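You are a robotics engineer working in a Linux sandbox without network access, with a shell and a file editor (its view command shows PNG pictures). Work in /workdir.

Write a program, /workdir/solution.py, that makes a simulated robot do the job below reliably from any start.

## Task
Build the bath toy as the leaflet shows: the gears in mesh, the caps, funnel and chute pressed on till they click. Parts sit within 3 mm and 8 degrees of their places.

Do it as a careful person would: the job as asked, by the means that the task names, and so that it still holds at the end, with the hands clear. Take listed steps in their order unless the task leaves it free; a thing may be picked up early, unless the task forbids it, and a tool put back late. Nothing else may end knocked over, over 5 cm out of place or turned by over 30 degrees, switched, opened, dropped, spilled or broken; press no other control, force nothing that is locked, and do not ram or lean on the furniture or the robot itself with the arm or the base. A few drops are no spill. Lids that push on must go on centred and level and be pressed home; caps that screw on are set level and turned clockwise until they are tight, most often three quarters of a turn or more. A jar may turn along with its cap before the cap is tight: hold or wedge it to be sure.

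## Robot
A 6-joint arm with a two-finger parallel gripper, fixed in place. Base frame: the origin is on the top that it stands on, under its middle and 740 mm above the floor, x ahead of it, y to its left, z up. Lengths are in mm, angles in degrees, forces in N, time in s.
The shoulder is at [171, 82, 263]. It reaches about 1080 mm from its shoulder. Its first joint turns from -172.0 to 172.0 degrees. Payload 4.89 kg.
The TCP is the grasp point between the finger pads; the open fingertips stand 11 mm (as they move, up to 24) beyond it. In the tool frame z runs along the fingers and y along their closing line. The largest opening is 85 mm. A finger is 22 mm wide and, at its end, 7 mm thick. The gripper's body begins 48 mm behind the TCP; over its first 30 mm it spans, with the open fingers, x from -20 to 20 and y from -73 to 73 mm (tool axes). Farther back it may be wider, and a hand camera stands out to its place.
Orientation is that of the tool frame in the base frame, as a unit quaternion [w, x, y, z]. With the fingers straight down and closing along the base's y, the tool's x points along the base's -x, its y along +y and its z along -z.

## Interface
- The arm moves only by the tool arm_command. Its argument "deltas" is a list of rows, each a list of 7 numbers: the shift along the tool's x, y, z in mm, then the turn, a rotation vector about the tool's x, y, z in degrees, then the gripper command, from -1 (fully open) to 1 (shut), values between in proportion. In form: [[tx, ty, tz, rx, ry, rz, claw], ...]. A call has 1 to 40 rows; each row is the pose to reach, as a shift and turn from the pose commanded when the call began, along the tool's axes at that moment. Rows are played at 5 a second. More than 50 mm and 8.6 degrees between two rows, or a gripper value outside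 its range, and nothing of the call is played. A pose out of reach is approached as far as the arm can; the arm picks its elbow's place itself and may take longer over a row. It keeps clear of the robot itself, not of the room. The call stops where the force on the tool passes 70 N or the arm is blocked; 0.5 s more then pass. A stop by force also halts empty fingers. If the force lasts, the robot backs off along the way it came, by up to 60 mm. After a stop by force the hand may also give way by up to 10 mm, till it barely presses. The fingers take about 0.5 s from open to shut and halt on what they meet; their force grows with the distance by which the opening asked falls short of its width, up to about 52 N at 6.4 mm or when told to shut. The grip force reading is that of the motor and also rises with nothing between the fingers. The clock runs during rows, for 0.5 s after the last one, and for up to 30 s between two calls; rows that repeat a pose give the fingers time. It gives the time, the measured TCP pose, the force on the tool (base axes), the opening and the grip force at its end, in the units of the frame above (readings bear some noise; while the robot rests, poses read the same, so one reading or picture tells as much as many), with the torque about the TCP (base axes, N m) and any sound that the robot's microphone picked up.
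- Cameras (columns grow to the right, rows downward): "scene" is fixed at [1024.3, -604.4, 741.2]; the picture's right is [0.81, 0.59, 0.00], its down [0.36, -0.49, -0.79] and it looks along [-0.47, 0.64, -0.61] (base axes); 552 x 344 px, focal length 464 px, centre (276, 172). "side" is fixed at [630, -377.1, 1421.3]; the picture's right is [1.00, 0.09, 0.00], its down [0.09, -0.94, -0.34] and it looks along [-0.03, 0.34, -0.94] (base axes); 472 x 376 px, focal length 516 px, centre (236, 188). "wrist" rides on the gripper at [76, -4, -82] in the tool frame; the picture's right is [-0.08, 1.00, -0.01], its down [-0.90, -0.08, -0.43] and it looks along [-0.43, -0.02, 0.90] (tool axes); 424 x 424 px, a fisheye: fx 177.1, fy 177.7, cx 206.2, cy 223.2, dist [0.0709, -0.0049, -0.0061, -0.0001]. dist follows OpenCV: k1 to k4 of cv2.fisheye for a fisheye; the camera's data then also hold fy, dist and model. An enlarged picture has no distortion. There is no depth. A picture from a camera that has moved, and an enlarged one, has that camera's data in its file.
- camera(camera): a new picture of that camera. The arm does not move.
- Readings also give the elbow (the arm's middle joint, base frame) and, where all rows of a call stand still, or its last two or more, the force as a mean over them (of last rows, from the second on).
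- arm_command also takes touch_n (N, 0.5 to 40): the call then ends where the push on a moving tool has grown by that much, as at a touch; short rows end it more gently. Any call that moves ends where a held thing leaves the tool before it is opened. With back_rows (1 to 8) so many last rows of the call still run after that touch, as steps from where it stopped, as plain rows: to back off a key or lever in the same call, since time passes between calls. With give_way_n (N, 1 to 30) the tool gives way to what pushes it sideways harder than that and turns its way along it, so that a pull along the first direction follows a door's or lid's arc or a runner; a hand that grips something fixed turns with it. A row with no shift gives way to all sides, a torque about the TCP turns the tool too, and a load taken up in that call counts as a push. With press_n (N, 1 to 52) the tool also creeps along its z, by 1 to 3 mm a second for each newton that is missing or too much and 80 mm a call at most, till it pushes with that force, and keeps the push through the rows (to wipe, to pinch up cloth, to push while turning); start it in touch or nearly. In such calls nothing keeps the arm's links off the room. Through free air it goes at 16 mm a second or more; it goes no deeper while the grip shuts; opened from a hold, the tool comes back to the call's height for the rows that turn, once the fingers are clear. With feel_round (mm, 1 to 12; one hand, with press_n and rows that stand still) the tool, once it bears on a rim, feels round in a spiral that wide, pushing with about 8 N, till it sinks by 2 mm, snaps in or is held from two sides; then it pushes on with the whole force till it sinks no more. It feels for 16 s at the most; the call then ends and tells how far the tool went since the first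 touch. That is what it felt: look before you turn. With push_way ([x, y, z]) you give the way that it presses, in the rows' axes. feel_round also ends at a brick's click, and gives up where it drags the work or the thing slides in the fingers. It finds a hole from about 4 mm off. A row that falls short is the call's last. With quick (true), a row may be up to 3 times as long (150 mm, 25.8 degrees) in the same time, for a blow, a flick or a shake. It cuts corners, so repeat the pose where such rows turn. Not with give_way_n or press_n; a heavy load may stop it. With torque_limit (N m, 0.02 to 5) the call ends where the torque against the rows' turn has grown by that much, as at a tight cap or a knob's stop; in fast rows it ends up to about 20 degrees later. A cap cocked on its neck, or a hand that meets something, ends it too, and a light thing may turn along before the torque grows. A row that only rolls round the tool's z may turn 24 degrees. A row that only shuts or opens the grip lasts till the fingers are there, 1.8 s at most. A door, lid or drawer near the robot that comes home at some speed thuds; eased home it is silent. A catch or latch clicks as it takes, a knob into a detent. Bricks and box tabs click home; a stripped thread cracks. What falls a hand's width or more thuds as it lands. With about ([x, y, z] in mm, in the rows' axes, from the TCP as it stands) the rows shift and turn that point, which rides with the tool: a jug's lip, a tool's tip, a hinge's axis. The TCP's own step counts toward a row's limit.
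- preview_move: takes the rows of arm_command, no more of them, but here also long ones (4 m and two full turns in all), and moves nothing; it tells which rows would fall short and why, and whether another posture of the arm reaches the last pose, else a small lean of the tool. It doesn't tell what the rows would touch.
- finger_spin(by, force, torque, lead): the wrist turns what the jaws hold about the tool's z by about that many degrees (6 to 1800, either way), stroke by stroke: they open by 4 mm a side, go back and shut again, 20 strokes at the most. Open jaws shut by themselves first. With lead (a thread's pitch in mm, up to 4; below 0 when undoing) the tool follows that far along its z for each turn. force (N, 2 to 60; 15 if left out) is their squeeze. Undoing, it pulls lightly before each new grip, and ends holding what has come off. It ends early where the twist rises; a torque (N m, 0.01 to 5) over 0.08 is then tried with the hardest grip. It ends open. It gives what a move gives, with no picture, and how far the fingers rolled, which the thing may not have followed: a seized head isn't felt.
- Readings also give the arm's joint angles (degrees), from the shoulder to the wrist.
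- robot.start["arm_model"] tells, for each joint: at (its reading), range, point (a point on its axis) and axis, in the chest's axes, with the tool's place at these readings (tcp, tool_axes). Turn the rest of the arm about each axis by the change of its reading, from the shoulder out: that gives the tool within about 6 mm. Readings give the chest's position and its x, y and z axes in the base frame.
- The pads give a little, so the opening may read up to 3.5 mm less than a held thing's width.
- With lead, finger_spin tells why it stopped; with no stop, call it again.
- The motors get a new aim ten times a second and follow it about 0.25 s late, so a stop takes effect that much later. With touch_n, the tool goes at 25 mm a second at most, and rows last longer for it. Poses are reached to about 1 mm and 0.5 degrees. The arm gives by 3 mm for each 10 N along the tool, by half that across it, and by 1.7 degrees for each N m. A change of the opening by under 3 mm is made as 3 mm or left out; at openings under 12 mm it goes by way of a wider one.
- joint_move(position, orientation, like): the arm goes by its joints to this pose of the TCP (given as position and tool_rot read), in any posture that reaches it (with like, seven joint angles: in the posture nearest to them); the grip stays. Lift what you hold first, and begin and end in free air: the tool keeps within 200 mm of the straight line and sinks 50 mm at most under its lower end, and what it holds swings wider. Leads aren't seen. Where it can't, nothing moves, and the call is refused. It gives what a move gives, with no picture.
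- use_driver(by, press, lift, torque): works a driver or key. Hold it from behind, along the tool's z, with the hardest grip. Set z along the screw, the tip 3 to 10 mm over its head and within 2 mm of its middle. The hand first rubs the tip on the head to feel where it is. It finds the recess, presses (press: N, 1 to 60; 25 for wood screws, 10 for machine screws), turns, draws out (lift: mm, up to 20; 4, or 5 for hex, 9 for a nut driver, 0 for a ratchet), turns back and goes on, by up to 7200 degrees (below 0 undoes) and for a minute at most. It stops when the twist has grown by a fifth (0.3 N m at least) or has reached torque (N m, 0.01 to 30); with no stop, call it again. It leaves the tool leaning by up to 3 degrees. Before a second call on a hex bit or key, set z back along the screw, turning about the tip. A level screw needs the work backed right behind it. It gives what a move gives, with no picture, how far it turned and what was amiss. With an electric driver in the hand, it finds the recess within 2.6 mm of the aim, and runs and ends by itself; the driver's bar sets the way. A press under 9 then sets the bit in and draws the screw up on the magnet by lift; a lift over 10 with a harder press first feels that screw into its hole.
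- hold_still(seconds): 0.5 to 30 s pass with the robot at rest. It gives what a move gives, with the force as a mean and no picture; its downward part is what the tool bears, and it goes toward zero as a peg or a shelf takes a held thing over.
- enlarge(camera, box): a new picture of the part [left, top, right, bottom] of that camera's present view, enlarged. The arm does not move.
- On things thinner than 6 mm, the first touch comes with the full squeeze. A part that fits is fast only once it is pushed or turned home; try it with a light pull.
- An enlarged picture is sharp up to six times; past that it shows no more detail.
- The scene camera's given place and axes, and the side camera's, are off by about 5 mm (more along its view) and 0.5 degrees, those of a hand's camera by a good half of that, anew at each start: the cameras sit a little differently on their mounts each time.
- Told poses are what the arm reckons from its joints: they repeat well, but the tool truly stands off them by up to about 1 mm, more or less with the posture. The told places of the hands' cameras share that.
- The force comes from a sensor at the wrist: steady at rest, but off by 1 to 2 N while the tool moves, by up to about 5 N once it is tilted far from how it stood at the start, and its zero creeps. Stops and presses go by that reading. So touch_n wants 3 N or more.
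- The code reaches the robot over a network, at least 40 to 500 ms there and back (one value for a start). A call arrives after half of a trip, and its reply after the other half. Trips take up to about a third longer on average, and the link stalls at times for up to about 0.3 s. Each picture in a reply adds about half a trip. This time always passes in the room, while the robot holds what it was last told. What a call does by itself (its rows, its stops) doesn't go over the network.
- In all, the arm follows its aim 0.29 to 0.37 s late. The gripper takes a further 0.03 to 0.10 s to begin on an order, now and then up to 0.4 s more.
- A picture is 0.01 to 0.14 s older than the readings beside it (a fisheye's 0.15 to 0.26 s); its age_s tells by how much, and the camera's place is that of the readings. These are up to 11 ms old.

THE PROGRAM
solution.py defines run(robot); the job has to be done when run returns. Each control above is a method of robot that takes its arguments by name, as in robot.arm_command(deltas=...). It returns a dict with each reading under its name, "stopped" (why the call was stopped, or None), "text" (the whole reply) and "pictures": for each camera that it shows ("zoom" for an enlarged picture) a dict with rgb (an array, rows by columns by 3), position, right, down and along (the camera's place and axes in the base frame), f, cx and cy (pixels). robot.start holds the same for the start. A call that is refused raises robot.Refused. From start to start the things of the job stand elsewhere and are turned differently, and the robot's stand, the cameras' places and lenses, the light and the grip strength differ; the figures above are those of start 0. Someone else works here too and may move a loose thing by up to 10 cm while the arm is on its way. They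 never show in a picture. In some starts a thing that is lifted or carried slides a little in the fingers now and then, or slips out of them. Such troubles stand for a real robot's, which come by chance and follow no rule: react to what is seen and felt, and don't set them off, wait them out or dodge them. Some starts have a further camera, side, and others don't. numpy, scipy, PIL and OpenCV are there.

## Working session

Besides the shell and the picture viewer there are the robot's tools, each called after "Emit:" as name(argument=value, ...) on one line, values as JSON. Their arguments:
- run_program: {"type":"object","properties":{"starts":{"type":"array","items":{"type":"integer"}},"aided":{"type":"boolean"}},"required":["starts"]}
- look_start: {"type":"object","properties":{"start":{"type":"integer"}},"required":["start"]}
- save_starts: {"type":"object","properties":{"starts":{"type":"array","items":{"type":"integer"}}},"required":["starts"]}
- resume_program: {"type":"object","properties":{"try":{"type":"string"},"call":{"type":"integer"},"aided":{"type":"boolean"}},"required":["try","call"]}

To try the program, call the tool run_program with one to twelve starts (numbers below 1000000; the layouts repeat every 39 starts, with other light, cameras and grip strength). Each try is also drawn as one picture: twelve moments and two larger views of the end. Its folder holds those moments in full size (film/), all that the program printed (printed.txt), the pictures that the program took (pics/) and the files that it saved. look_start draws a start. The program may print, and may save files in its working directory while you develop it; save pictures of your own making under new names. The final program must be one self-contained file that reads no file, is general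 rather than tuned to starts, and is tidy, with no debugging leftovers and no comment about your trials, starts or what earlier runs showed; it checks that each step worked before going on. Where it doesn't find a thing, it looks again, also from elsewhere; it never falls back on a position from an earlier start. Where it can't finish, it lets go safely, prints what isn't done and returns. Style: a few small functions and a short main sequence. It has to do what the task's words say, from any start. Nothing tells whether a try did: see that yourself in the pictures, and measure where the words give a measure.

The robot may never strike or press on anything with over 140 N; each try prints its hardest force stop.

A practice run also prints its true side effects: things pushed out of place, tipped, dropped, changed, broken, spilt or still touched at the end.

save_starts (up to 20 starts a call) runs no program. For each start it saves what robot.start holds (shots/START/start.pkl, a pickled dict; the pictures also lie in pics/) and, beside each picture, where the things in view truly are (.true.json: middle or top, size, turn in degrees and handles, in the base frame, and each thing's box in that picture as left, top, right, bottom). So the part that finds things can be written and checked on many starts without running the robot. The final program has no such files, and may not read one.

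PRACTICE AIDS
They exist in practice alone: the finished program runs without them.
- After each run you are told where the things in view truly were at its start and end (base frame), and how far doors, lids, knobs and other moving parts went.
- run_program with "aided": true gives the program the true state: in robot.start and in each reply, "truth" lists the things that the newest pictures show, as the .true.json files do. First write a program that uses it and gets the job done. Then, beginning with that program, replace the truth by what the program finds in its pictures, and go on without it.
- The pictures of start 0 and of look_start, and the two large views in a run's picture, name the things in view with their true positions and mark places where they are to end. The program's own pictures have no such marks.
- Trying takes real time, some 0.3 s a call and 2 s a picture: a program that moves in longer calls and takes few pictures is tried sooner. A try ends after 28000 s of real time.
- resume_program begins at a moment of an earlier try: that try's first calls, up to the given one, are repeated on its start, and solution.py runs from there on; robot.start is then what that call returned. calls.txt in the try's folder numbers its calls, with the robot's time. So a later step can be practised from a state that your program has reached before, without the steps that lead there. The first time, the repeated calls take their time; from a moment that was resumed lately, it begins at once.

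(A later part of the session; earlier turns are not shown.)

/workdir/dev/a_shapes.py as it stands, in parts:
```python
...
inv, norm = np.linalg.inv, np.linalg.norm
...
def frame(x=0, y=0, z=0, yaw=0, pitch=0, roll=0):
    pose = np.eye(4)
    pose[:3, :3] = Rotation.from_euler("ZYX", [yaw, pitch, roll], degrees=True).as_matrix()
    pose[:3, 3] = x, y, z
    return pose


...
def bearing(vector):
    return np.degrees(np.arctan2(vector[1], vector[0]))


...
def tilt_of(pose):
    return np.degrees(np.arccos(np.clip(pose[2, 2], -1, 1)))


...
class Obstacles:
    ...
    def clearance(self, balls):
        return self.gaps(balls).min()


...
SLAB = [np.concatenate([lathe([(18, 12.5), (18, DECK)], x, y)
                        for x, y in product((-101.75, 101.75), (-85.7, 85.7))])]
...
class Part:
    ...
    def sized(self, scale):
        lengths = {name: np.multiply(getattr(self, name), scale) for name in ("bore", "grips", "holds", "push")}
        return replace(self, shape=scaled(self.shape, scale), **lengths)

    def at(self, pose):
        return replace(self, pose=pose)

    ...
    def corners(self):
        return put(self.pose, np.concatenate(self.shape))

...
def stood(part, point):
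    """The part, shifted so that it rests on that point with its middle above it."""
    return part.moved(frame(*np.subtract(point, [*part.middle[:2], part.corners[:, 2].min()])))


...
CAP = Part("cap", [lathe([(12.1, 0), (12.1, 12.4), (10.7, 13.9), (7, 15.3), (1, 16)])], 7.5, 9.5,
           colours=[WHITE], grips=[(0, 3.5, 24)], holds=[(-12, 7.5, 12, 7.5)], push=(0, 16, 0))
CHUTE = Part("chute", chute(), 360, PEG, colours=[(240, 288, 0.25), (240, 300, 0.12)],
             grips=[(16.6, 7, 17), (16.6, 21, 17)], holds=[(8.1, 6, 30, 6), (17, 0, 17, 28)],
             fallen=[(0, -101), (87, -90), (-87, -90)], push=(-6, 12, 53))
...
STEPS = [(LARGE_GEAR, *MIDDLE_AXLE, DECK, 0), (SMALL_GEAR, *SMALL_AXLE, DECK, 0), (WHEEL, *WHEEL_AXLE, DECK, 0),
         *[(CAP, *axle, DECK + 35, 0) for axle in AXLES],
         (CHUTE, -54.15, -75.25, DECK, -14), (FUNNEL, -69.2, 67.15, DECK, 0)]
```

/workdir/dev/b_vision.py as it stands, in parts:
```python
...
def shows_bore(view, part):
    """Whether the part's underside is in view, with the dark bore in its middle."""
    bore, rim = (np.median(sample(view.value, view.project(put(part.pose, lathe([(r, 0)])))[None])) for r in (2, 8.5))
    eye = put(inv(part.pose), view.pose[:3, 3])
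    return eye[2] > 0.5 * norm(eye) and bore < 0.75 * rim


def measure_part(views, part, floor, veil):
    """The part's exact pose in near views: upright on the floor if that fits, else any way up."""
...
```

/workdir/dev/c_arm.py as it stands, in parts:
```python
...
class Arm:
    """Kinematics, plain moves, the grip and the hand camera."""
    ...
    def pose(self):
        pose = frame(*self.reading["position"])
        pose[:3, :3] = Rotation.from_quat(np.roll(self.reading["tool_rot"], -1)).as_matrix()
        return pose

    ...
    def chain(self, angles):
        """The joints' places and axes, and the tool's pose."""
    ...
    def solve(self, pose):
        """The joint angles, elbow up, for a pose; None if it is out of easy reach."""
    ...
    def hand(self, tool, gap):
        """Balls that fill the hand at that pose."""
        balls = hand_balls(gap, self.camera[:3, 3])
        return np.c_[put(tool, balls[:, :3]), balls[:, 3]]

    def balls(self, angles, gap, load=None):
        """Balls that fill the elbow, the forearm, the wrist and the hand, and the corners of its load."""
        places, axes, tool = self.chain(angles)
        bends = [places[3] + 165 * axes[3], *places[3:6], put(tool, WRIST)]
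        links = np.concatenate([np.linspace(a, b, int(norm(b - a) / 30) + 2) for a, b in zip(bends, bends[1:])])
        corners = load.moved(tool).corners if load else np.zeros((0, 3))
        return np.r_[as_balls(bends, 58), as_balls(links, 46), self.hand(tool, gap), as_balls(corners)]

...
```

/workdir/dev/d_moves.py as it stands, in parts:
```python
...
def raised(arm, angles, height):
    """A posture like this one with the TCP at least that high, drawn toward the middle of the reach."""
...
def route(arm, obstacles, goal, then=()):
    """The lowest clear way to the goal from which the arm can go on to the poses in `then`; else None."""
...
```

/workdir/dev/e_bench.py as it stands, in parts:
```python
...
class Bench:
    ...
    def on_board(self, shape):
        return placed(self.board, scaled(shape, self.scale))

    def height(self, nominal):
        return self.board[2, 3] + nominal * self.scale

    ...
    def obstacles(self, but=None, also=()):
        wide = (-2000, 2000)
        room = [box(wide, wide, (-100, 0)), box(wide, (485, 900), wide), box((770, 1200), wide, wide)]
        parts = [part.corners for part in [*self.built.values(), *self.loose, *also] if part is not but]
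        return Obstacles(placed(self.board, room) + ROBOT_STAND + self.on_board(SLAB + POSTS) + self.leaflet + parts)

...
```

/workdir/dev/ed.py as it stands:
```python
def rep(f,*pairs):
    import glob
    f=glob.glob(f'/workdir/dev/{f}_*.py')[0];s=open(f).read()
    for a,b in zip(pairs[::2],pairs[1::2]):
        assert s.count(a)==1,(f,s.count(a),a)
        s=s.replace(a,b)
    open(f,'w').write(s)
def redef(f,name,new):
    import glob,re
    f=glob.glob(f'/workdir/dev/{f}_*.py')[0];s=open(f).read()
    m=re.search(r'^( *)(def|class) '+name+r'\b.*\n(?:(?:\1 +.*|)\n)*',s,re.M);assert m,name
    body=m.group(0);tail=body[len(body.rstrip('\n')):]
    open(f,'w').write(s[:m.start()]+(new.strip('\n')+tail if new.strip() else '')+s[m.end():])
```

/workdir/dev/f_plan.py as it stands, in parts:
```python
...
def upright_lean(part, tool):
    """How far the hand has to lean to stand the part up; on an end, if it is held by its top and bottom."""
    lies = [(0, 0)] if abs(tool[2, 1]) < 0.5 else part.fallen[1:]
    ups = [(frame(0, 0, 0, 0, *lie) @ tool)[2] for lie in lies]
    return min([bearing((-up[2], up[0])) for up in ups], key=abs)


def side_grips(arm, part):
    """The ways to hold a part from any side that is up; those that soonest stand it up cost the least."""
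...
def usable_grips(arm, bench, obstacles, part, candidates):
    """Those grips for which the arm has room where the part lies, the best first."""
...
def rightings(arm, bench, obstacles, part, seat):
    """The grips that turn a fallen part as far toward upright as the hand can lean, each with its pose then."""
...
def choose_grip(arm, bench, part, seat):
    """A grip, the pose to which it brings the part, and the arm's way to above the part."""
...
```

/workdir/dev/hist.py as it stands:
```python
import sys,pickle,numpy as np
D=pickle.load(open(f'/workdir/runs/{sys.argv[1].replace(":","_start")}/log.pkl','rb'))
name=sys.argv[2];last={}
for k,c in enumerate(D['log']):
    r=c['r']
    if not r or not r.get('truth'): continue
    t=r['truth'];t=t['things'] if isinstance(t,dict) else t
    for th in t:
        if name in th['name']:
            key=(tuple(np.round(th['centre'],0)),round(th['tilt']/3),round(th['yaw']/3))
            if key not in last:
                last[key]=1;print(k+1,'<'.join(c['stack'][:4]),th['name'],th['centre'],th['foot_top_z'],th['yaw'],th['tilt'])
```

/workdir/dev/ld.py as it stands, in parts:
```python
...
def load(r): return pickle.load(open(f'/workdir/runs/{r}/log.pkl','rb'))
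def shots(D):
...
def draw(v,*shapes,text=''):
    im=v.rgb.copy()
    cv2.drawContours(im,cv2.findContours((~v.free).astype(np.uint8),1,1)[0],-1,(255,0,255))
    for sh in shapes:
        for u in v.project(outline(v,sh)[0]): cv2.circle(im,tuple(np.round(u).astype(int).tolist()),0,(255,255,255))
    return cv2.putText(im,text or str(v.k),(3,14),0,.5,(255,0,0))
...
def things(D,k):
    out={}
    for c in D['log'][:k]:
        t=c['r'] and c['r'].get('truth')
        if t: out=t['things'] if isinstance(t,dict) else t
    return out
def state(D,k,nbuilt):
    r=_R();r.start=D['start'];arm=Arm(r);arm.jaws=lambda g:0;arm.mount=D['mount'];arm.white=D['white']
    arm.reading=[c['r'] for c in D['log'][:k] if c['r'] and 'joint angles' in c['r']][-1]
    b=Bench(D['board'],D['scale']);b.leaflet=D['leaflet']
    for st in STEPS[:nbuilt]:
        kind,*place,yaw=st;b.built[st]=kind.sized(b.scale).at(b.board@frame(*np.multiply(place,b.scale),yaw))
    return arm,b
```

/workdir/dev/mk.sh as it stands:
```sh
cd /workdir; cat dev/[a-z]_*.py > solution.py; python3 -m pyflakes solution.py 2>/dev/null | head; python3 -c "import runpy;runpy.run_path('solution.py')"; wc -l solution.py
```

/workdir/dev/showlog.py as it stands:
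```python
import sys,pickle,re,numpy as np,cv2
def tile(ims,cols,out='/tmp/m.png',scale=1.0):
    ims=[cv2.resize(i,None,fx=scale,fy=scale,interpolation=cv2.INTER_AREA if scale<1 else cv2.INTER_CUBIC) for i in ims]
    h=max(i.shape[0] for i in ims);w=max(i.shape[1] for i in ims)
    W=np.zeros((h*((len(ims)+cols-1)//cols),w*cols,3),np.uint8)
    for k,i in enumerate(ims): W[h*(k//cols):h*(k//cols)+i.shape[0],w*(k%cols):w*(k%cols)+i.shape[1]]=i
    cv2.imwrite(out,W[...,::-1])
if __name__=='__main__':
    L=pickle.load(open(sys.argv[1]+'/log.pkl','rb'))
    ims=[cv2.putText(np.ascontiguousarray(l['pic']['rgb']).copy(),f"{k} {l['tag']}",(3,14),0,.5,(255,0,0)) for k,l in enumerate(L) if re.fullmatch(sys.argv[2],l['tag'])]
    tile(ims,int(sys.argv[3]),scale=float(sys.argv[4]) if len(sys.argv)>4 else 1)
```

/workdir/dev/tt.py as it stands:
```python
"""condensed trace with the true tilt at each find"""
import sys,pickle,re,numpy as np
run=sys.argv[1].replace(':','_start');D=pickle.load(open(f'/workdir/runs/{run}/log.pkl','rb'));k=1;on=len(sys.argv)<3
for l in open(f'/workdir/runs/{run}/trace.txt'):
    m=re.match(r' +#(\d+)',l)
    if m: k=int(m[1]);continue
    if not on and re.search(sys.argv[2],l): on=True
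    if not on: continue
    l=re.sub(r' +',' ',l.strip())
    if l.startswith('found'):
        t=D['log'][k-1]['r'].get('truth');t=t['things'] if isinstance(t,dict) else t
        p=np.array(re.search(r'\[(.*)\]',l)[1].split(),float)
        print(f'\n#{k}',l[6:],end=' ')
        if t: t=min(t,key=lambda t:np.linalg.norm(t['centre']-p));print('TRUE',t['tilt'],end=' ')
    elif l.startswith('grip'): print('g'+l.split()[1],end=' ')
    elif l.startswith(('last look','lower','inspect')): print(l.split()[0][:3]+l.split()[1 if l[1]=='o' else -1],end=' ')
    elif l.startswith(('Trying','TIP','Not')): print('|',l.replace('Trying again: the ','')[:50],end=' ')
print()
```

```bash
cd /workdir && cat > /tmp/e.py <<'E'
exec(open('/workdir/dev/ed.py').read())
rep('b','eye[2] > 0.5 * norm(eye)','eye[2] < -0.5 * norm(eye)')
E
python3 /tmp/e.py; sh dev/mk.sh; cat > /tmp/t1.py <<'E'
exec(open('/workdir/dev/ld.py').read())
D=load('023_start23')
V={v.k:v for v in shots(D)}
dr=dict(D['drawn'])
for ks in [(392,396),(496,500),(74,78),(449,453),(103,107)]:
    arm,b=state(D,ks[1],0)
    g=CAP.sized(b.scale).at(frame());g=stood(g,(*dr[ks[1]][0].mean(0)[:2],b.height(0)))
    p=measure_part([V[k] for k in ks],g,b.height(0),b.on_board(SLAB))
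    print(ks,p.middle,tilt_of(p.pose),p.score,p.corners[:,2].min()-b.height(0))
    if tilt_of(p.pose)>40:
        b.loose=[p];st=STEPS[3];seat=b.board@frame(*np.multiply(st[1:4],b.scale))
        t=time.time();grip,goal,way=choose_grip(arm,b,p,seat);print('   plan',180-tilt_of(p.pose@grip.tool),180-tilt_of(goal@grip.tool),tilt_of(goal),time.time()-t)
E
python3 /tmp/t1.py
```

```text
1406 solution.py
    upright 0.92 [ 279.3 -464.5   -4.2] 1.0 [ 279.2 -464.6   -5. ]
(392, 396) [ 279.25 -464.6    -0.56] 180.0 0.9961240310077519 0.16897991362524678
   plan 45.0 59.999999999999986 75.0 2.0180680751800537
    upright 0.89 [ 533.4 -197.9   -4.1] 0.98 [ 533.4 -198.    -5. ]
(496, 500) [ 533.37 -198.     -0.5 ] 180.0 0.9826086956521739 0.23318984886823202
   plan 45.0 59.999999999999986 75.0 2.249160051345825
    upright 0.86 [ 442.9 -567.    -8. ] 1.0 [ 442.9 -567.    -8.3]
(74, 78) [ 442.91 -567.     -0.16] 0.0 1.0 0.5719824773242035
    upright 0.88 [ 514.7 -550.    -7.8] 1.0 [ 514.7 -550.2   -8.2]
(449, 453) [ 514.66 -550.19   -0.06] 0.0 0.9961240310077519 0.6704943165014257
    upright 0.71 [ 279.  -466.8   -2.7] 0.31 [ 277.9 -467.4   -6.7]
    any [(0.31, 0), (0.88, 85), (0.69, 95), (0.21, 71), (0.9, 87), (0.26, 109), (0.92, 87), (0.68, 95), (0.2, 99)]
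(103, 107) [ 280.58 -467.4     4.42] 86.54532757493581 0.9230010261267662 0.5221012200414634
   plan 38.69627148935032 48.00000000000003 0.0 0.2496645450592041
```

Emit:
resume_program(try="023_start23", call=261, aided=true)

```text
start 23: the program ran to its end; ended at 1830 s after 973 calls; force stops 0; side effects: none; picture: runs/026_start23/film.png
truly, at the start (base frame, mm): paddle wheel middle [518.0, -203.0, 8.0], turned 18.0 degrees; large gear middle [709.0, -382.0, 8.0], turned 13.0 degrees; small gear middle [350.0, -384.0, 8.0], turned -27.0 degrees; hub cap middle [672.0, -480.0, -1.0], turned -103.0 degrees; hub cap middle [514.0, -551.0, -1.0], turned -175.0 degrees; hub cap middle [442.0, -568.0, -1.0], turned 125.0 degrees; toy funnel middle [827.0, -333.0, 6.0], turned 68.0 degrees; water chute middle [756.0, -657.0, 5.0], turned -125.0 degrees; leaflet middle [429.0, -720.0, 114.0], turned 157.0 degrees
truly, at the end (base frame, mm): paddle wheel middle [538.0, -409.0, 26.0], turned -12.0 degrees; large gear middle [491.0, -383.0, 26.0], turned 13.0 degrees; small gear middle [444.0, -416.0, 26.0], turned -13.0 degrees; hub cap middle [444.0, -416.0, 53.0], turned -110.0 degrees; hub cap middle [491.0, -382.0, 53.0], turned -163.0 degrees; hub cap middle [537.0, -409.0, 53.0], turned 9.0 degrees; toy funnel middle [428.0, -25.0, 6.0], turned -89.0 degrees; water chute middle [168.0, -492.0, 4.0], turned 41.0 degrees; leaflet middle [429.0, -720.0, 114.0], turned 157.0 degrees
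 it lies
Trying again: the chute can't be gripped where it lies
Trying again: the chute can't be gripped where it lies
Trying again: the chute can't be gripped where it lies
Trying again: the chute can't be gripped where it lies
Trying again: the chute can't be gripped where it lies
Trying again: the chute can't be gripped where it lies
Trying again: the chute can't be gripped where it lies
Not done: chute, funnel (the chute could not be fitted). cpu 130
```

```bash
cd /workdir && python3 dev/tt.py 026:23 | cut -c1-220
```

```text
#80 large gear [ 709.3 -381.3 9.4] tilt 0 score 0.93 TRUE 0 g0 las0.9 low0.8 ins0.93 
#118 small gear [ 350.4 -383.2 9.2] tilt 0 score 0.71 TRUE 0 g0 las0.84 low0.7 ins0.7 
#159 paddle wheel [ 530. -198.5 9.5] tilt 0 score 0.99 TRUE 0 g0 las0.97 low0.9 ins0.92 
#197 cap [ 279.2 -464.5 -0.6] tilt 180 score 1.0 TRUE 180 g135 las0.46 | cap has moved ins0.45 ins0.39 
#236 cap [ 279.2 -464.4 -0.5] tilt 180 score 1.0 TRUE 180 g135 las0.57 | Trying again: there is no clear way low16.7 ins0.48 ins0.36 
#284 cap [ 198.7 -508.6 -0.2] tilt 180 score 0.97 TRUE 180 g135 las0.37 | cap has moved ins0.49 ins0.33 
#322 cap [ 198.6 -508.7 -0.8] tilt 180 score 0.97 TRUE 180 g135 las0.57 | Trying again: there is no clear way low16.1 ins0.48 ins0.35 
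#370 cap [ 132.9 -572.4 -0.4] tilt 180 score 0.97 g135 las0.79 | Trying again: there is no clear way low17.5 ins0.5 ins0.3 
#417 cap [ 197.9 -507. -0.1] tilt 180 score 0.97 TRUE 180 g135 las0.38 | cap has moved ins0.45 ins0.39 
#455 cap [ 197.7 -507.1 -0.7] tilt 180 score 0.97 TRUE 180 g135 las0.55 | Trying again: there is no clear way low16.2 ins0.41 ins0.35 
#503 cap [ 133.6 -571.6 -0.9] tilt 180 score 0.98 TRUE 180 g135 las0.85 low-0.1 
#536 cap [ 514.8 -550.2 -0.4] tilt 0 score 1.0 TRUE 0 g0 las0.99 low6.9 ins0.99 
#580 cap [ 672.7 -479.3 -0.4] tilt 0 score 1.0 TRUE 0 g0 las0.99 low7.5 low1.4 ins1.0 
#625 cap [ 145. -481.9 3.4] tilt 89 score 0.76 TRUE 85 g75 las0.53 low-1.3 
#656 cap [ 145.8 -482.7 -0.5] tilt 0 score 1.0 TRUE 0 g0 las0.99 low1.2 ins1.0 
#700 chute [ 215.5 -385.5 8.5] tilt 101 score 0.89 TRUE 101 g90 las1.0 low0.5 
#734 chute [ 166.3 -491.6 3.8] tilt 140 score 0.97 TRUE 138 | chute can't be gripped where it lies ins0.21 ins0.19 
#766 chute [ 166.6 -491.7 2.9] tilt 138 score 0.98 TRUE 138 | chute can't be gripped where it lies ins0.16 ins0.18 
#798 chute [ 166.5 -492. 3.2] tilt 139 score 0.9 TRUE 138 | chute can't be gripped where it lies ins0.2 ins0.18 
#830 chute [ 166.4 -491.7 3. ] tilt 138 score 0.97 TRUE 138 | chute can't be gripped where it lies ins0.19 ins0.15 
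#862 chute [ 166.5 -491.8 3. ] tilt 138 score 0.97 TRUE 138 | chute can't be gripped where it lies ins0.19 ins0.22 
#894 chute [ 166.3 -491.7 3. ] tilt 138 score 0.97 TRUE 138 | chute can't be gripped where it lies ins0.17 ins0.23 
#926 chute [ 166.5 -491.7 2.8] tilt 138 score 0.98 TRUE 138 | chute can't be gripped where it lies ins0.18 ins0.2 
#958 chute [ 166.6 -491.6 3.2] tilt 138 score 0.98 TRUE 138 | chute can't be gripped where it lies | Not done: chute, funnel (the chute could not be fi 
```

```bash
cd /workdir && grep -n -B8 -A3 "no clear way" runs/026_start23/trace.txt | cut -c1-200 | head -50; grep "pic take" runs/026_start23/trace.txt | tr -d '\n'
```

```text
212-  last look [-1. -1.  0.] 0.57
213-    #243 t747.1 play<line<settle n2  p[242.3, -484.1, 47.0] f[0.4, 1.4, 1.1] g38.0  
214-    #244 t749.6 play<line<take n9 {'touch_n': 6} p[268.4, -470.4, 17.0] f[0.2, -0.1, 1.4] g37.5  
215-    #245 t751.2 play<jaws<take n3  p[268.3, -470.5, 17.1] f[-0.1, 0.0, 1.9] g24.5  
216-    #246 t752.7 play<jaws<take n3  p[268.3, -470.5, 17.1] f[-0.1, -0.1, 2.0] g24.5  
217-    #247 t753.6 play<line<take n1 {'touch_n': 10} p[268.6, -470.3, 18.2] f[-0.2, 0.1, 1.8] g24.5  
218-    #248 t758.3 play<line<take n20 {'touch_n': 10} p[208.0, -503.1, 85.8] f[0.2, 0.7, 1.0] g24.5  
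219-    #249 t760.5 play<line<take n7 {'touch_n': 10} p[187.1, -514.1, 109.9] f[0.7, 0.4, 1.4] g24.5  
220:Trying again: there is no clear way
221-    #250 t761.7 play<line<rise n2  p[187.3, -513.9, 130.1] f[0.6, 0.9, 0.9] g24.5  
222-    #251 t766.6 play<line<lower n20 {'touch_n': 6} p[187.2, -514.3, 70.6] f[0.3, 1.5, 1.8] g24.5  
223-    #252 t771.4 play<line<lower n20 {'touch_n': 6} p[187.9, -514.7, 17.2] f[0.2, 0.6, 3.0] g24.5 stopped in row 20: the force on the tool changed by as much as was ask 
--
289-  last look [-0.8 -0.7  0. ] 0.57
290-    #329 t876.0 play<line<settle n2  p[168.5, -537.3, 46.4] f[-0.1, 0.1, 1.8] g38.0  
291-    #330 t878.5 play<line<take n9 {'touch_n': 6} p[190.1, -516.9, 16.8] f[0.3, -0.1, 1.8] g38.0  
292-    #331 t880.0 play<jaws<take n3  p[190.1, -517.0, 16.9] f[-0.1, 0.0, 1.3] g24.5  
293-    #332 t881.5 play<jaws<take n3  p[190.1, -517.0, 16.9] f[-0.1, 0.0, 1.8] g24.5  
294-    #333 t882.5 play<line<take n1 {'touch_n': 10} p[190.3, -517.1, 17.8] f[0.4, 0.0, 0.7] g24.5  
295-    #334 t887.2 play<line<take n20 {'touch_n': 10} p[140.3, -564.2, 85.6] f[0.5, 1.1, 1.4] g24.5  
296-    #335 t889.3 play<line<take n7 {'touch_n': 10} p[124.1, -580.6, 109.7] f[0.3, 0.8, 1.7] g24.5  
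297:Trying again: there is no clear way
298-    #336 t890.7 play<line<rise n2  p[124.1, -580.4, 130.3] f[-0.2, 0.5, 0.6] g24.5  
299-    #337 t895.5 play<line<lower n20 {'touch_n': 6} p[124.4, -580.5, 70.6] f[0.2, 0.5, 1.6] g24.5  
300-    #338 t900.3 play<line<lower n20 {'touch_n': 6} p[124.1, -580.7, 16.9] f[0.5, 0.1, 2.2] g24.5 stopped in row 20: the force on the tool changed by as much as was ask 
--
333-  last look [1.7 2.  0. ] 0.79
334-    #377 t951.4 play<line<settle n2  p[165.1, -539.6, 44.4] f[-0.6, -0.4, 0.0] g37.5  {'stops so far': 1}
335-    #378 t953.9 play<line<take n9 {'touch_n': 6} p[144.2, -561.7, 14.1] f[-0.5, -0.1, 0.7] g37.5  {'stops so far': 1}
336-    #379 t955.7 play<jaws<take n3  p[144.1, -561.4, 14.9] f[-0.4, -0.8, 2.7] g23.5  {'stops so far': 1}
337-    #380 t957.2 play<jaws<take n3  p[144.1, -561.4, 15.0] f[-0.9, -0.5, 2.7] g23.5  {'stops so far': 1}
338-    #381 t958.1 play<line<take n1 {'touch_n': 10} p[144.2, -561.4, 15.0] f[-0.2, -1.0, 0.0] g23.5  {'stops so far': 1}
339-    #382 t962.9 play<line<take n20 {'touch_n': 10} p[191.5, -513.1, 83.4] f[-0.8, -1.3, -1.1] g23.5  {'stops so far': 1}
340-    #383 t965.0 play<line<take n7 {'touch_n': 10} p[209.0, -496.5, 108.1] f[-1.0, -1.3, -1.1] g23.5  {'stops so far': 1}
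341:Trying again: there is no clear way
342-    #384 t966.3 play<line<rise n2  p[209.3, -495.8, 128.3] f[-0.3, -1.0, -0.9] g23.5  {'stops so far': 1}
343-    #385 t971.2 play<line<lower n20 {'touch_n': 6} p[209.8, -496.6, 68.0] f[-0.8, -0.9, -0.2] g23.5  {'stops so far': 1}
344-    #386 t975.8 play<line<lower n20 {'touch_n': 6} p[208.9, -495.7, 15.1] f[-0.4, -1.2, 0.6] g23.5 stopped in row 20: the force on the tool changed by as much as was ask {'stops so far': 1}
--
409-  last look [-0.6 -0.7  0. ] 0.55
410-    #462 t1076.6 play<line<settle n2  p[167.7, -536.3, 47.0] f[-0.2, 0.1, 1.6] g37.2  {'stops so far': 1}
411-    #463 t1079.1 play<line<take n9 {'touch_n': 6} p[189.4, -515.2, 17.0] f[0.2, 0.4, 1.7] g37.2  {'stops so far': 1}
412-    #464 t1080.6 play<jaws<take n3  p[189.5, -515.2, 17.0] f[0.8, 0.7, 1.8] g24.5  {'stops so far': 1}
413-    #465 t1082.2 play<jaws<take n3  p[189.4, -515.3, 17.0] f[1.0, 0.5, 2.1] g24.0  {'stops so far': 1}
414-    #466 t1083.1 play<line<take n1 {'touch_n': 10} p[189.5, -515.4, 17.8] f[0.7, 0.1, 1.3] g24.0  {'stops so far': 1}
415-    #467 t1087.8 play<line<take n20 {'touch_n': 10} p[138.9, -565.5, 88.4] f[1.0, 1.0, 1.7] g24.0  {'stops so far': 1}
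416-    #468 t1089.7 play<line<take n6 {'touch_n': 10} p[125.1, -580.4, 109.3] f[0.5, 0.9, 1.2] g24.0  {'stops so far': 1}
417:Trying again: there is no clear way
418-    #469 t1090.9 play<line<rise n2  p[125.1, -580.0, 130.0] f[0.3, 0.6, 1.2] g24.0  {'stops so far': 1}
419-    #470 t1095.8 play<line<lower n20 {'touch_n': 6} p[125.2, -580.3, 70.3] f[-0.5, 0.1, 1.5] g24.0  {'stops so far': 1}
    #86 pic take<fetch    #124 pic take<fetch    #165 pic take<fetch    #204 pic take<fetch    #242 pic take<fetch    #290 pic take<fetch    #328 pic take<fetch    #376 pic take<fetch    #423 pic take<fetch    #461 pic take<fetch    #509 pic take<fetch    #542 pic take<fetch    #586 pic take<fetch    #631 pic take<fetch    #662 pic take<fetch    #707 pic take<fetch
```

```bash
cd /workdir && cat > /tmp/t1.py <<'E'
exec(open('/workdir/dev/ld.py').read())
D=load('026_start23')
V={v.k:v for v in shots(D)}
dr=D['drawn']
ims=[]
for k in [204,242,290,328,376,423,509,631,696,700,730,734]:
    sol=[s for j,s in dr if j<=k+(4 if 'examine' in V[k].stack else 0)][-1]
    ims.append(draw(V[k],sol))
tile(ims,4,scale=0.7)
E
python3 /tmp/t1.py; grep -n "stop" runs/026_start23/trace.txt | grep -v "stops so far': 1}$" | cut -c1-220 | head; grep -m3 -n "stops so far" runs/026_start23/trace.txt | cut -c1-250
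```

```text
76:    #99 t561.3 play<line<lower n18 {'touch_n': 6} p[491.5, -382.1, 48.1] f[-0.2, 0.3, 1.3] g22.5 stopped in row 18: the force on the tool changed by as much as was ask 
117:    #140 t612.2 play<line<lower n18 {'touch_n': 6} p[445.6, -415.6, 47.3] f[-0.4, 0.5, 1.8] g21.5 stopped in row 18: the force on the tool changed by as much as was ask 
155:    #178 t660.8 play<line<lower n18 {'touch_n': 6} p[538.1, -409.0, 58.9] f[0.0, 0.3, 1.2] g21.5 stopped in row 18: the force on the tool changed by as much as was ask 
223:    #252 t771.4 play<line<lower n20 {'touch_n': 6} p[187.9, -514.7, 17.2] f[0.2, 0.6, 3.0] g24.5 stopped in row 20: the force on the tool changed by as much as was ask 
300:    #338 t900.3 play<line<lower n20 {'touch_n': 6} p[124.1, -580.7, 16.9] f[0.5, 0.1, 2.2] g24.5 stopped in row 20: the force on the tool changed by as much as was ask 
423:    #473 t1104.0 play<line<release n8  p[100.5, -603.0, 53.5] f[0.1, 0.0, 1.3] g32.0 stopped in row 7: the arm was blocked (hand on something outside); the {'the wrist leant on something, up to 60 N': '', 'hardest pr
424:    #474 t1105.7 play<jaws<release n3  p[100.4, -602.9, 53.5] f[-0.1, 0.0, 1.3] g85.2  {'the wrist leant on something, up to 13 N': '', 'hardest press of base, trunk or arm so far': '59 N', 'stops so far': 2}
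425:    #476 t1110.6 play<follow<go_look n20  p[134.4, -598.8, 211.1] f[-0.8, 0.0, 1.1] g85.2  {'hardest press of base, trunk or arm so far': '59 N', 'stops so far': 2}
426:    #477 t1111.9 play<follow<go_look n3  p[139.3, -596.0, 230.3] f[-0.4, -0.1, 0.6] g85.2  {'hardest press of base, trunk or arm so far': '59 N', 'stops so far': 2}
429:    #481 t1117.3 play<follow<go_look n15  p[505.7, -395.2, 299.2] f[-0.3, 0.0, 0.9] g85.2  {'hardest press of base, trunk or arm so far': '59 N', 'stops so far': 2}
303:    #340 t903.8 play<line<release n8  p[96.9, -606.0, 55.7] f[0.3, 0.5, 1.0] g32.8 stopped in row 7: the arm was blocked (hand on something outside); the {'the wrist leant on something, up to 20 N': '', 'stops so far': 1}
304:    #341 t905.5 play<jaws<release n3  p[97.0, -605.9, 55.6] f[0.2, 0.6, 0.9] g85.2  {'stops so far': 1}
305:    #343 t910.4 play<follow<go_look n20  p[133.5, -599.7, 211.5] f[-0.3, 0.5, 1.1] g85.2  {'stops so far': 1}
```

View /tmp/m.png

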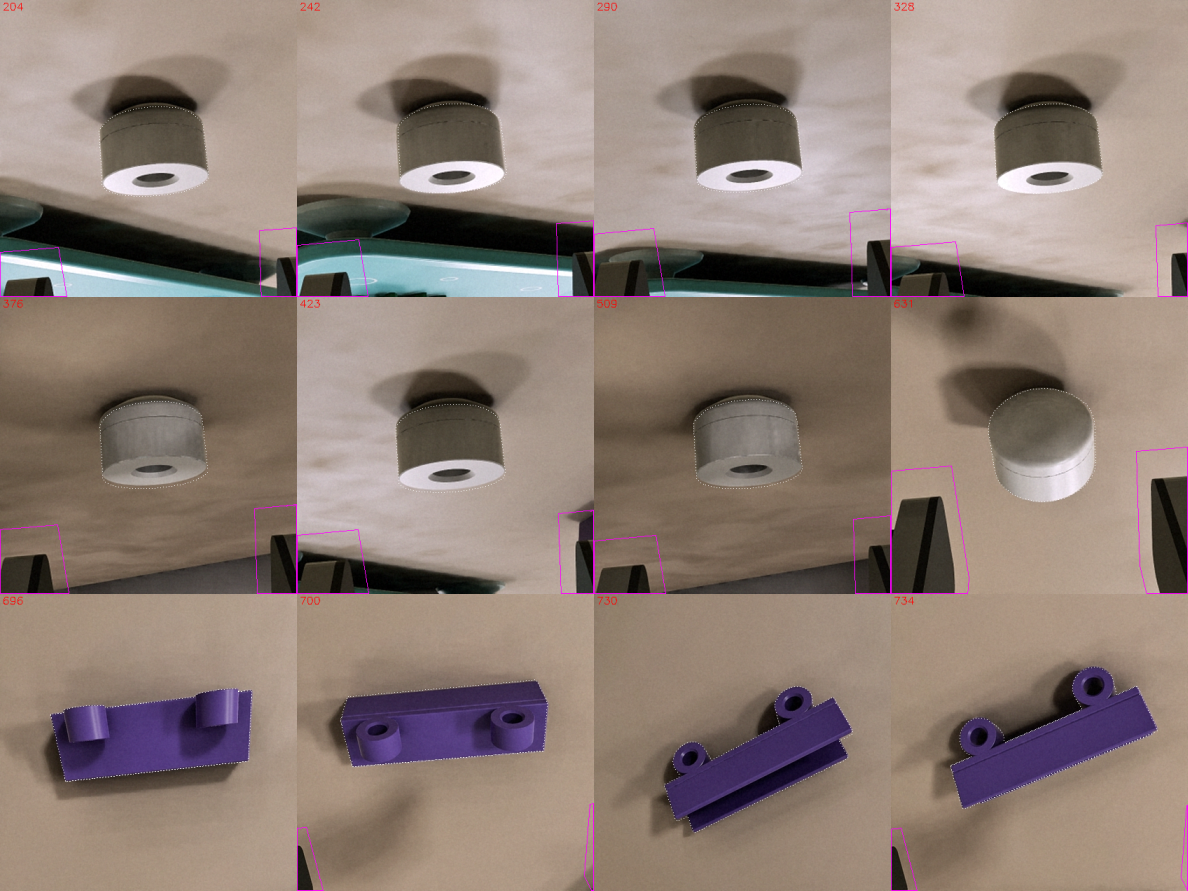

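```bash
cd /workdir && cat > /tmp/t1.py <<'E'
exec(open('/workdir/dev/ld.py').read())
D=load('026_start23')
dr=dict(D['drawn'])
def partof(kind,sol):
    sh=np.concatenate(kind.sized(D['scale']).shape);A=np.linalg.lstsq(np.c_[sh,np.ones(len(sh))],np.concatenate(sol),rcond=None)[0].T
    return kind.sized(D['scale']).at(np.r_[A,[[0,0,0,1]]])
for k0,k1 in ((236,249),(322,335),(370,383)):
    arm,b=state(D,k0,3);p=partof(CAP,dr[k0]);b.loose=[p];st=STEPS[3];seat=b.board@frame(*np.multiply(st[1:4],b.scale))
    grip,goal,way=choose_grip(arm,b,p,seat)
    arm,b=state(D,k1,3);arm.held=p.at(inv(grip.tool))
    g=frame(z=50)@goal@grip.tool;ob=b.obstacles()
    print(arm.reading['joint angles'],arm.solve(g),g[:3,3],route(arm,ob,g) is not None)
    print([ (c['name'],c['r'].get('would fall short')) for c in D['log'][k1:k1+4]])
    start,end=np.array(arm.reading['joint angles']),arm.solve(g)
    if end is None: continue
    gaps=lambda a:np.minimum.reduceat(ob.gaps(arm.balls(a, arm.gap, arm.held)), [0, 1])
    print(gaps(start).min(1),gaps(end).min(1))
    for h in (0,200,390):
        cs=[start,raised(arm,start,h),raised(arm,end,h),end]
        print(h,[round(arm.chain(c)[2][2,3]) for c in cs],[(round(min(gaps(x).min() for x in np.linspace(a,c,20)))) for a,c in zip(cs,cs[1:])])
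print(b.board[:3,3],bearing(b.board[:,0]),b.leaflet[0].round())
print(D['log'][339]['r']['text'])
E
python3 /tmp/t1.py
```

```text
[-105.3, 32.5, 0.0, 103.9, 101.6, 59.1, -143.1] [-99.06  37.49   0.   108.56 107.14  52.26  37.18] [ 270.26 -474.41   63.55] True
[('arm_command', None), ('arm_command', None), ('arm_command', None), ('arm_command', None)]
[178.06  14.35] [206.21  28.39]
0 [110, 110, 63, 63] [14, 14, 28]
200 [110, 200, 200, 63] [8, 8, 25]
390 [110, 390, 390, 63] [7, 21, 24]
[-105.8, 43.4, 0.0, 81.7, 84.3, 69.2, -157.2] [ -73.54   49.8     0.    134.52  225.73  124.83 -147.07] [ 198.25 -482.26   63.6 ] False
[('arm_command', None), ('arm_command', None), ('arm_command', None), ('arm_command', None)]
[183.68  25.94] [244.44   1.64]
0 [110, 110, 64, 64] [26, -53, 2]
200 [110, 200, 200, 64] [16, 8, 2]
390 [110, 390, 390, 64] [7, 11, 2]
[-71.1, 34.3, 0.0, 129.2, 187.3, 129.5, 55.2] [-112.16   42.41    0.     99.83   88.41   57.91   21.22] [ 144.94 -488.14   65.15] False
[('arm_command', None), ('arm_command', None), ('arm_command', None), ('arm_command', None)]
[226.09  55.28] [152.48  17.05]
0 [108, 108, 65, 65] [55, -36, 17]
200 [108, 200, 200, 65] [55, -13, -13]
390 [108, 390, 390, 65] [55, -1, -13]
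[ 492.05 -393.45   -8.75] 167.9543886612781 [[ 653. -709.   -5.]
 [ 601. -839.  259.]
 [ 261. -552.   -5.]
 [ 209. -682.  259.]
 [ 581. -889.   -5.]
 [ 189. -732.   -5.]]
t: 903.8
position: [96.9, -606.0, 55.7]
tool_rot: [0.354, -0.342, 0.859, 0.144]
wrist_force: [0.3, 0.5, 1.0]
wrist_torque: [-0.1, 0.1, -0.04]
finger_gap: 32.8
grasp_force: 0.0
joint angles: [-107.4, 51.0, 0.0, 76.3, 86.2, 70.2, -158.4]
elbow: [-32.1, -317.0, 531.1]
joints allow a turn about the tool's z of: [330.0, -10.0]
the wrist leant on something, up to 20 N
chest position: [0.2, -0.0, 263.0]
chest axes: [[1.0, 0.0, 0.0], [0.0, 1.0, 0.0], [0.0, 0.0, 1.0]]
stops so far: 1
stopped in row 7: the arm was blocked (hand on something outside); the commanded pose is now the measured one
```

```bash
cd /workdir && cat >> dev/ld.py <<'E'
def partof(D,kind,k):
    sol=dict(D['drawn'])[k]
    sh=np.concatenate(kind.sized(D['scale']).shape);A=np.linalg.lstsq(np.c_[sh,np.ones(len(sh))],np.concatenate(sol),rcond=None)[0].T
    return kind.sized(D['scale']).at(np.r_[A,[[0,0,0,1]]])
E
cat > /tmp/t1.py <<'E'
exec(open('/workdir/dev/ld.py').read())
D=load('026_start23')
for k0 in (700,734):
    arm,b=state(D,k0,6);p=partof(D,CHUTE,k0);b.loose=[p];st=STEPS[6];seat=b.board@frame(*np.multiply(st[1:4],b.scale),st[4])
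    ob=b.obstacles(but=p)
    sg=list(side_grips(arm,p));ug=list(usable_grips(arm,b,ob,p,sg))
    print(k0,len(sg),len(ug),sorted({(round(g.width),round(180-tilt_of(p.pose@g.tool)),round(upright_lean(p,g.tool))) for g in sg}))
    print('   usable',sorted({(round(g.width),round(180-tilt_of(p.pose@g.tool)),round(upright_lean(p,g.tool))) for g in ug}))
    print('   clear',np.sort([ob.clearance(arm.hand(p.pose@g.tool,g.opening)) for g in sg])[-10:])
    for g,goal in islice(rightings(arm,b,ob,p,seat),5): print('    ',round(g.width),round(180-tilt_of(p.pose@g.tool)),round(180-tilt_of(goal@g.tool)),goal[2,:3])
print([ (k,round(180-tilt_of(Arm.pose.fget(type('A',(),{'reading':D['log'][k]['r']}))))) for k in range(700,725) if 'position' in D['log'][k]['r']])
E
python3 /tmp/t1.py; python3 dev/hist.py 026:23 chute | tail -8
```

```text
700 240 58 [(29, 12, -82), (29, 12, 82), (29, 18, -72), (29, 18, 72), (29, 27, -62), (29, 27, 62), (29, 36, -52), (29, 36, 52), (29, 37, -52), (29, 37, 52), (29, 46, -42), (29, 46, 42), (29, 56, -32), (29, 56, 32)]
   usable [(29, 12, -82), (29, 12, 82), (29, 18, -72), (29, 18, 72), (29, 27, -62), (29, 27, 62), (29, 36, -52), (29, 36, 52), (29, 37, -52), (29, 37, 52), (29, 46, -42), (29, 46, 42), (29, 56, -32)]
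   clear [3.53 3.53 3.55 3.55 3.55 3.55 3.55 3.55 3.55 3.55]
     29 46 42 [-1.   -0.05 -0.  ]
     29 46 42 [-1.   -0.05  0.  ]
     29 46 42 [-1.   -0.05 -0.  ]
     29 46 42 [-1.   -0.05  0.  ]
     29 46 42 [-1.   -0.05 -0.  ]
734 336 0 [(22, 41, -175), (22, 41, 175), (22, 43, -165), (22, 43, 165), (22, 46, -155), (22, 46, 155), (22, 51, -145), (22, 51, 145), (22, 57, -135), (22, 57, 135), (29, 50, -88), (29, 50, 88), (29, 51, -78), (29, 51, 78), (29, 54, -68), (29, 54, 68), (29, 58, -58), (29, 58, 58), (29, 63, -48), (29, 63, 48)]
   usable []
   clear [7.82 7.82 7.85 7.85 7.86 7.86 7.87 7.87 7.87 7.87]
[(700, 0), (702, 46), (703, 46), (704, 46), (705, 46), (707, 46), (708, 46), (709, 46), (710, 46), (711, 46), (712, 46), (713, 46), (715, 33), (716, 42), (717, 42), (718, 42), (719, 42), (720, 42), (722, 4), (723, 0), (724, 0)]
713 play<line<take<fetch water chute [280.0, -364.0, 74.0] [32.0, 117.0] -153.0 101
714 play<line<take<fetch water chute [303.0, -355.0, 99.0] [57.0, 142.0] -153.0 101
716 play<follow<put_down<fetch water chute [229.0, -333.0, 60.0] [4.0, 116.0] 179.0 121
717 play<follow<put_down<fetch water chute [219.0, -356.0, 89.0] [34.0, 144.0] 61.0 90
718 play<line<lower<put_down water chute [219.0, -356.0, 39.0] [-16.0, 94.0] 62.0 90
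719 play<jaws<release<put_down water chute [202.0, -385.0, 31.0] [-22.0, 85.0] 59.0 90
720 play<line<release<put_down water chute [175.0, -432.0, 91.0] [37.0, 145.0] 59.0 90
721 play<jaws<release<put_down water chute [168.0, -492.0, 4.0] [-33.0, 42.0] 41.0 138
```

```bash
cd /workdir && grep -E "#(70[5-9]|71[0-9]|72[0-2]) " runs/026_start23/trace.txt | cut -c1-200; cat > /tmp/t1.py <<'E'
exec(open('/workdir/dev/ld.py').read())
D=load('026_start23')
for k in range(716,722):
    c=D['log'][k-1];print(k,c['kw']['deltas'][-1],c['r']['joint angles'],[t for t in things(D,k) if 'chute' in t['name']])
E
python3 /tmp/t1.py
```

```text
    #705 t1449.6 play<line<take n4  p[264.1, -367.1, 58.5] f[-0.9, -1.4, 0.2] g41.5  {'hardest press of base, trunk or arm so far': '59 N', 'stops so far': 2}
    #707 pic take<fetch
    #708 t1452.0 play<line<settle n2  p[256.0, -371.7, 48.5] f[-1.1, -0.9, -0.3] g41.5  {'hardest press of base, trunk or arm so far': '59 N', 'stops so far': 2}
    #709 t1454.5 play<line<take n9 {'touch_n': 6} p[226.6, -381.8, 18.2] f[-1.0, -1.4, 0.6] g41.5  {'hardest press of base, trunk or arm so far': '59 N', 'stops so far': 2}
    #710 t1456.0 play<jaws<take n3  p[226.6, -381.7, 18.2] f[-0.9, -1.4, 0.2] g28.8  {'hardest press of base, trunk or arm so far': '59 N', 'stops so far': 2}
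    #711 t1457.6 play<jaws<take n3  p[226.6, -381.8, 18.2] f[-0.9, -1.4, 0.1] g28.8  {'hardest press of base, trunk or arm so far': '59 N', 'stops so far': 2}
    #712 t1458.5 play<line<take n1 {'touch_n': 10} p[226.4, -381.5, 19.3] f[-0.9, -1.2, -0.1] g28.8  {'hardest press of base, trunk or arm so far': '59 N', 'stops so far': 2}
    #713 t1463.2 play<line<take n20 {'touch_n': 10} p[293.0, -358.9, 86.9] f[-1.5, -1.8, -0.7] g28.8  {'hardest press of base, trunk or arm so far': '59 N', 'stops so far': 2}
    #714 t1465.4 play<line<take n7 {'touch_n': 10} p[316.2, -350.4, 112.0] f[-2.0, -2.2, -1.2] g28.8  {'hardest press of base, trunk or arm so far': '59 N', 'stops so far': 2}
    #716 t1470.2 play<follow<put_down n20  p[235.0, -341.2, 76.1] f[-0.3, -1.1, -0.2] g28.8  {'hardest press of base, trunk or arm so far': '59 N', 'stops so far': 2}
    #717 t1474.0 play<follow<put_down n15  p[213.0, -366.8, 103.2] f[1.1, 0.7, 1.5] g28.8  {'hardest press of base, trunk or arm so far': '59 N', 'stops so far': 2}
    #718 t1478.5 play<line<lower n19 {'touch_n': 6} p[213.0, -366.6, 53.1] f[0.4, -0.1, 2.8] g28.8 stopped in row 19: the force on the tool changed by as much as was ask {'hardest press of base, trunk
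    #719 t1480.5 play<jaws<release n3  p[213.0, -366.6, 53.0] f[0.1, -0.2, 2.3] g38.0  {'hardest press of base, trunk or arm so far': '59 N', 'stops so far': 2}
    #720 t1482.6 play<line<release n7  p[185.6, -413.7, 112.7] f[0.4, 0.4, 0.9] g38.0  {'hardest press of base, trunk or arm so far': '59 N', 'stops so far': 2}
    #721 t1484.3 play<jaws<release n3  p[185.7, -413.8, 112.8] f[0.5, 0.4, 1.0] g85.2  {'hardest press of base, trunk or arm so far': '59 N', 'stops so far': 2}
716 [15.675328391116949, 40.66103503025528, 76.99068997863137, -12.239857720115346, -47.59348141644326, -28.95106353030068, 1.0] [-77.0, 25.0, 0.0, 118.8, 112.4, 99.5, -126.1] [{'name': 'water chute', 'centre': [229.0, -333.0, 60.0], 'size': [100.0, 59.0, 29.0], 'yaw': 179.0, 'tilt': 121, 'foot_top_z': [4.0, 116.0]}]
717 [27.639108575715127, 16.94503894011831, -27.677475498736328, 24.83169720794207, -27.272660212454614, -18.155095288712417, 1.0] [-97.2, 23.9, 0.0, 117.3, 101.3, 74.7, -162.4] [{'name': 'water chute', 'centre': [219.0, -356.0, 89.0], 'size': [100.0, 59.0, 29.0], 'yaw': 61.0, 'tilt': 90, 'foot_top_z': [34.0, 144.0]}]
718 [36.75195548197905, -0.04234687226829692, 40.35002078628, 3.705705777222088e-15, -2.077692974631804e-15, 3.1527655858279304e-16, 1.0] [-97.2, 30.1, 0.0, 118.5, 108.6, 74.7, -162.3] [{'name': 'water chute', 'centre': [219.0, -356.0, 39.0], 'size': [100.0, 59.0, 29.0], 'yaw': 62.0, 'tilt': 90, 'foot_top_z': [-16.0, 94.0]}]
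719 [1.4210854715202004e-14, 5.684341886080802e-14, 0.0, -3.3559254616539582e-15, -5.522718740636304e-16, 1.4458930943390292e-15, 0.13411764705882356] [-97.2, 30.1, 0.0, 118.5, 108.6, 74.7, -162.4] [{'name': 'water chute', 'centre': [202.0, -385.0, 31.0], 'size': [100.0, 59.0, 29.0], 'yaw': 59.0, 'tilt': 90, 'foot_top_z': [-22.0, 85.0]}]
720 [0.0, 0.0, -81.1844042026809, -6.2225133080755766e-15, 1.038005466668128e-15, 2.609230363309963e-15, 0.13411764705882356] [-99.5, 27.1, 0.0, 109.4, 96.2, 76.2, -164.1] [{'name': 'water chute', 'centre': [175.0, -432.0, 91.0], 'size': [100.0, 59.0, 29.0], 'yaw': 59.0, 'tilt': 90, 'foot_top_z': [37.0, 145.0]}]
721 [1.4210854715202004e-14, 5.684341886080802e-14, 0.0, -3.3559254616539582e-15, -5.522718740636304e-16, 1.4458930943390292e-15, -1.0] [-99.4, 27.1, 0.0, 109.4, 96.1, 76.2, -164.1] [{'name': 'water chute', 'centre': [168.0, -492.0, 4.0], 'size': [100.0, 59.0, 29.0], 'yaw': 41.0, 'tilt': 138, 'foot_top_z': [-33.0, 42.0]}]
```

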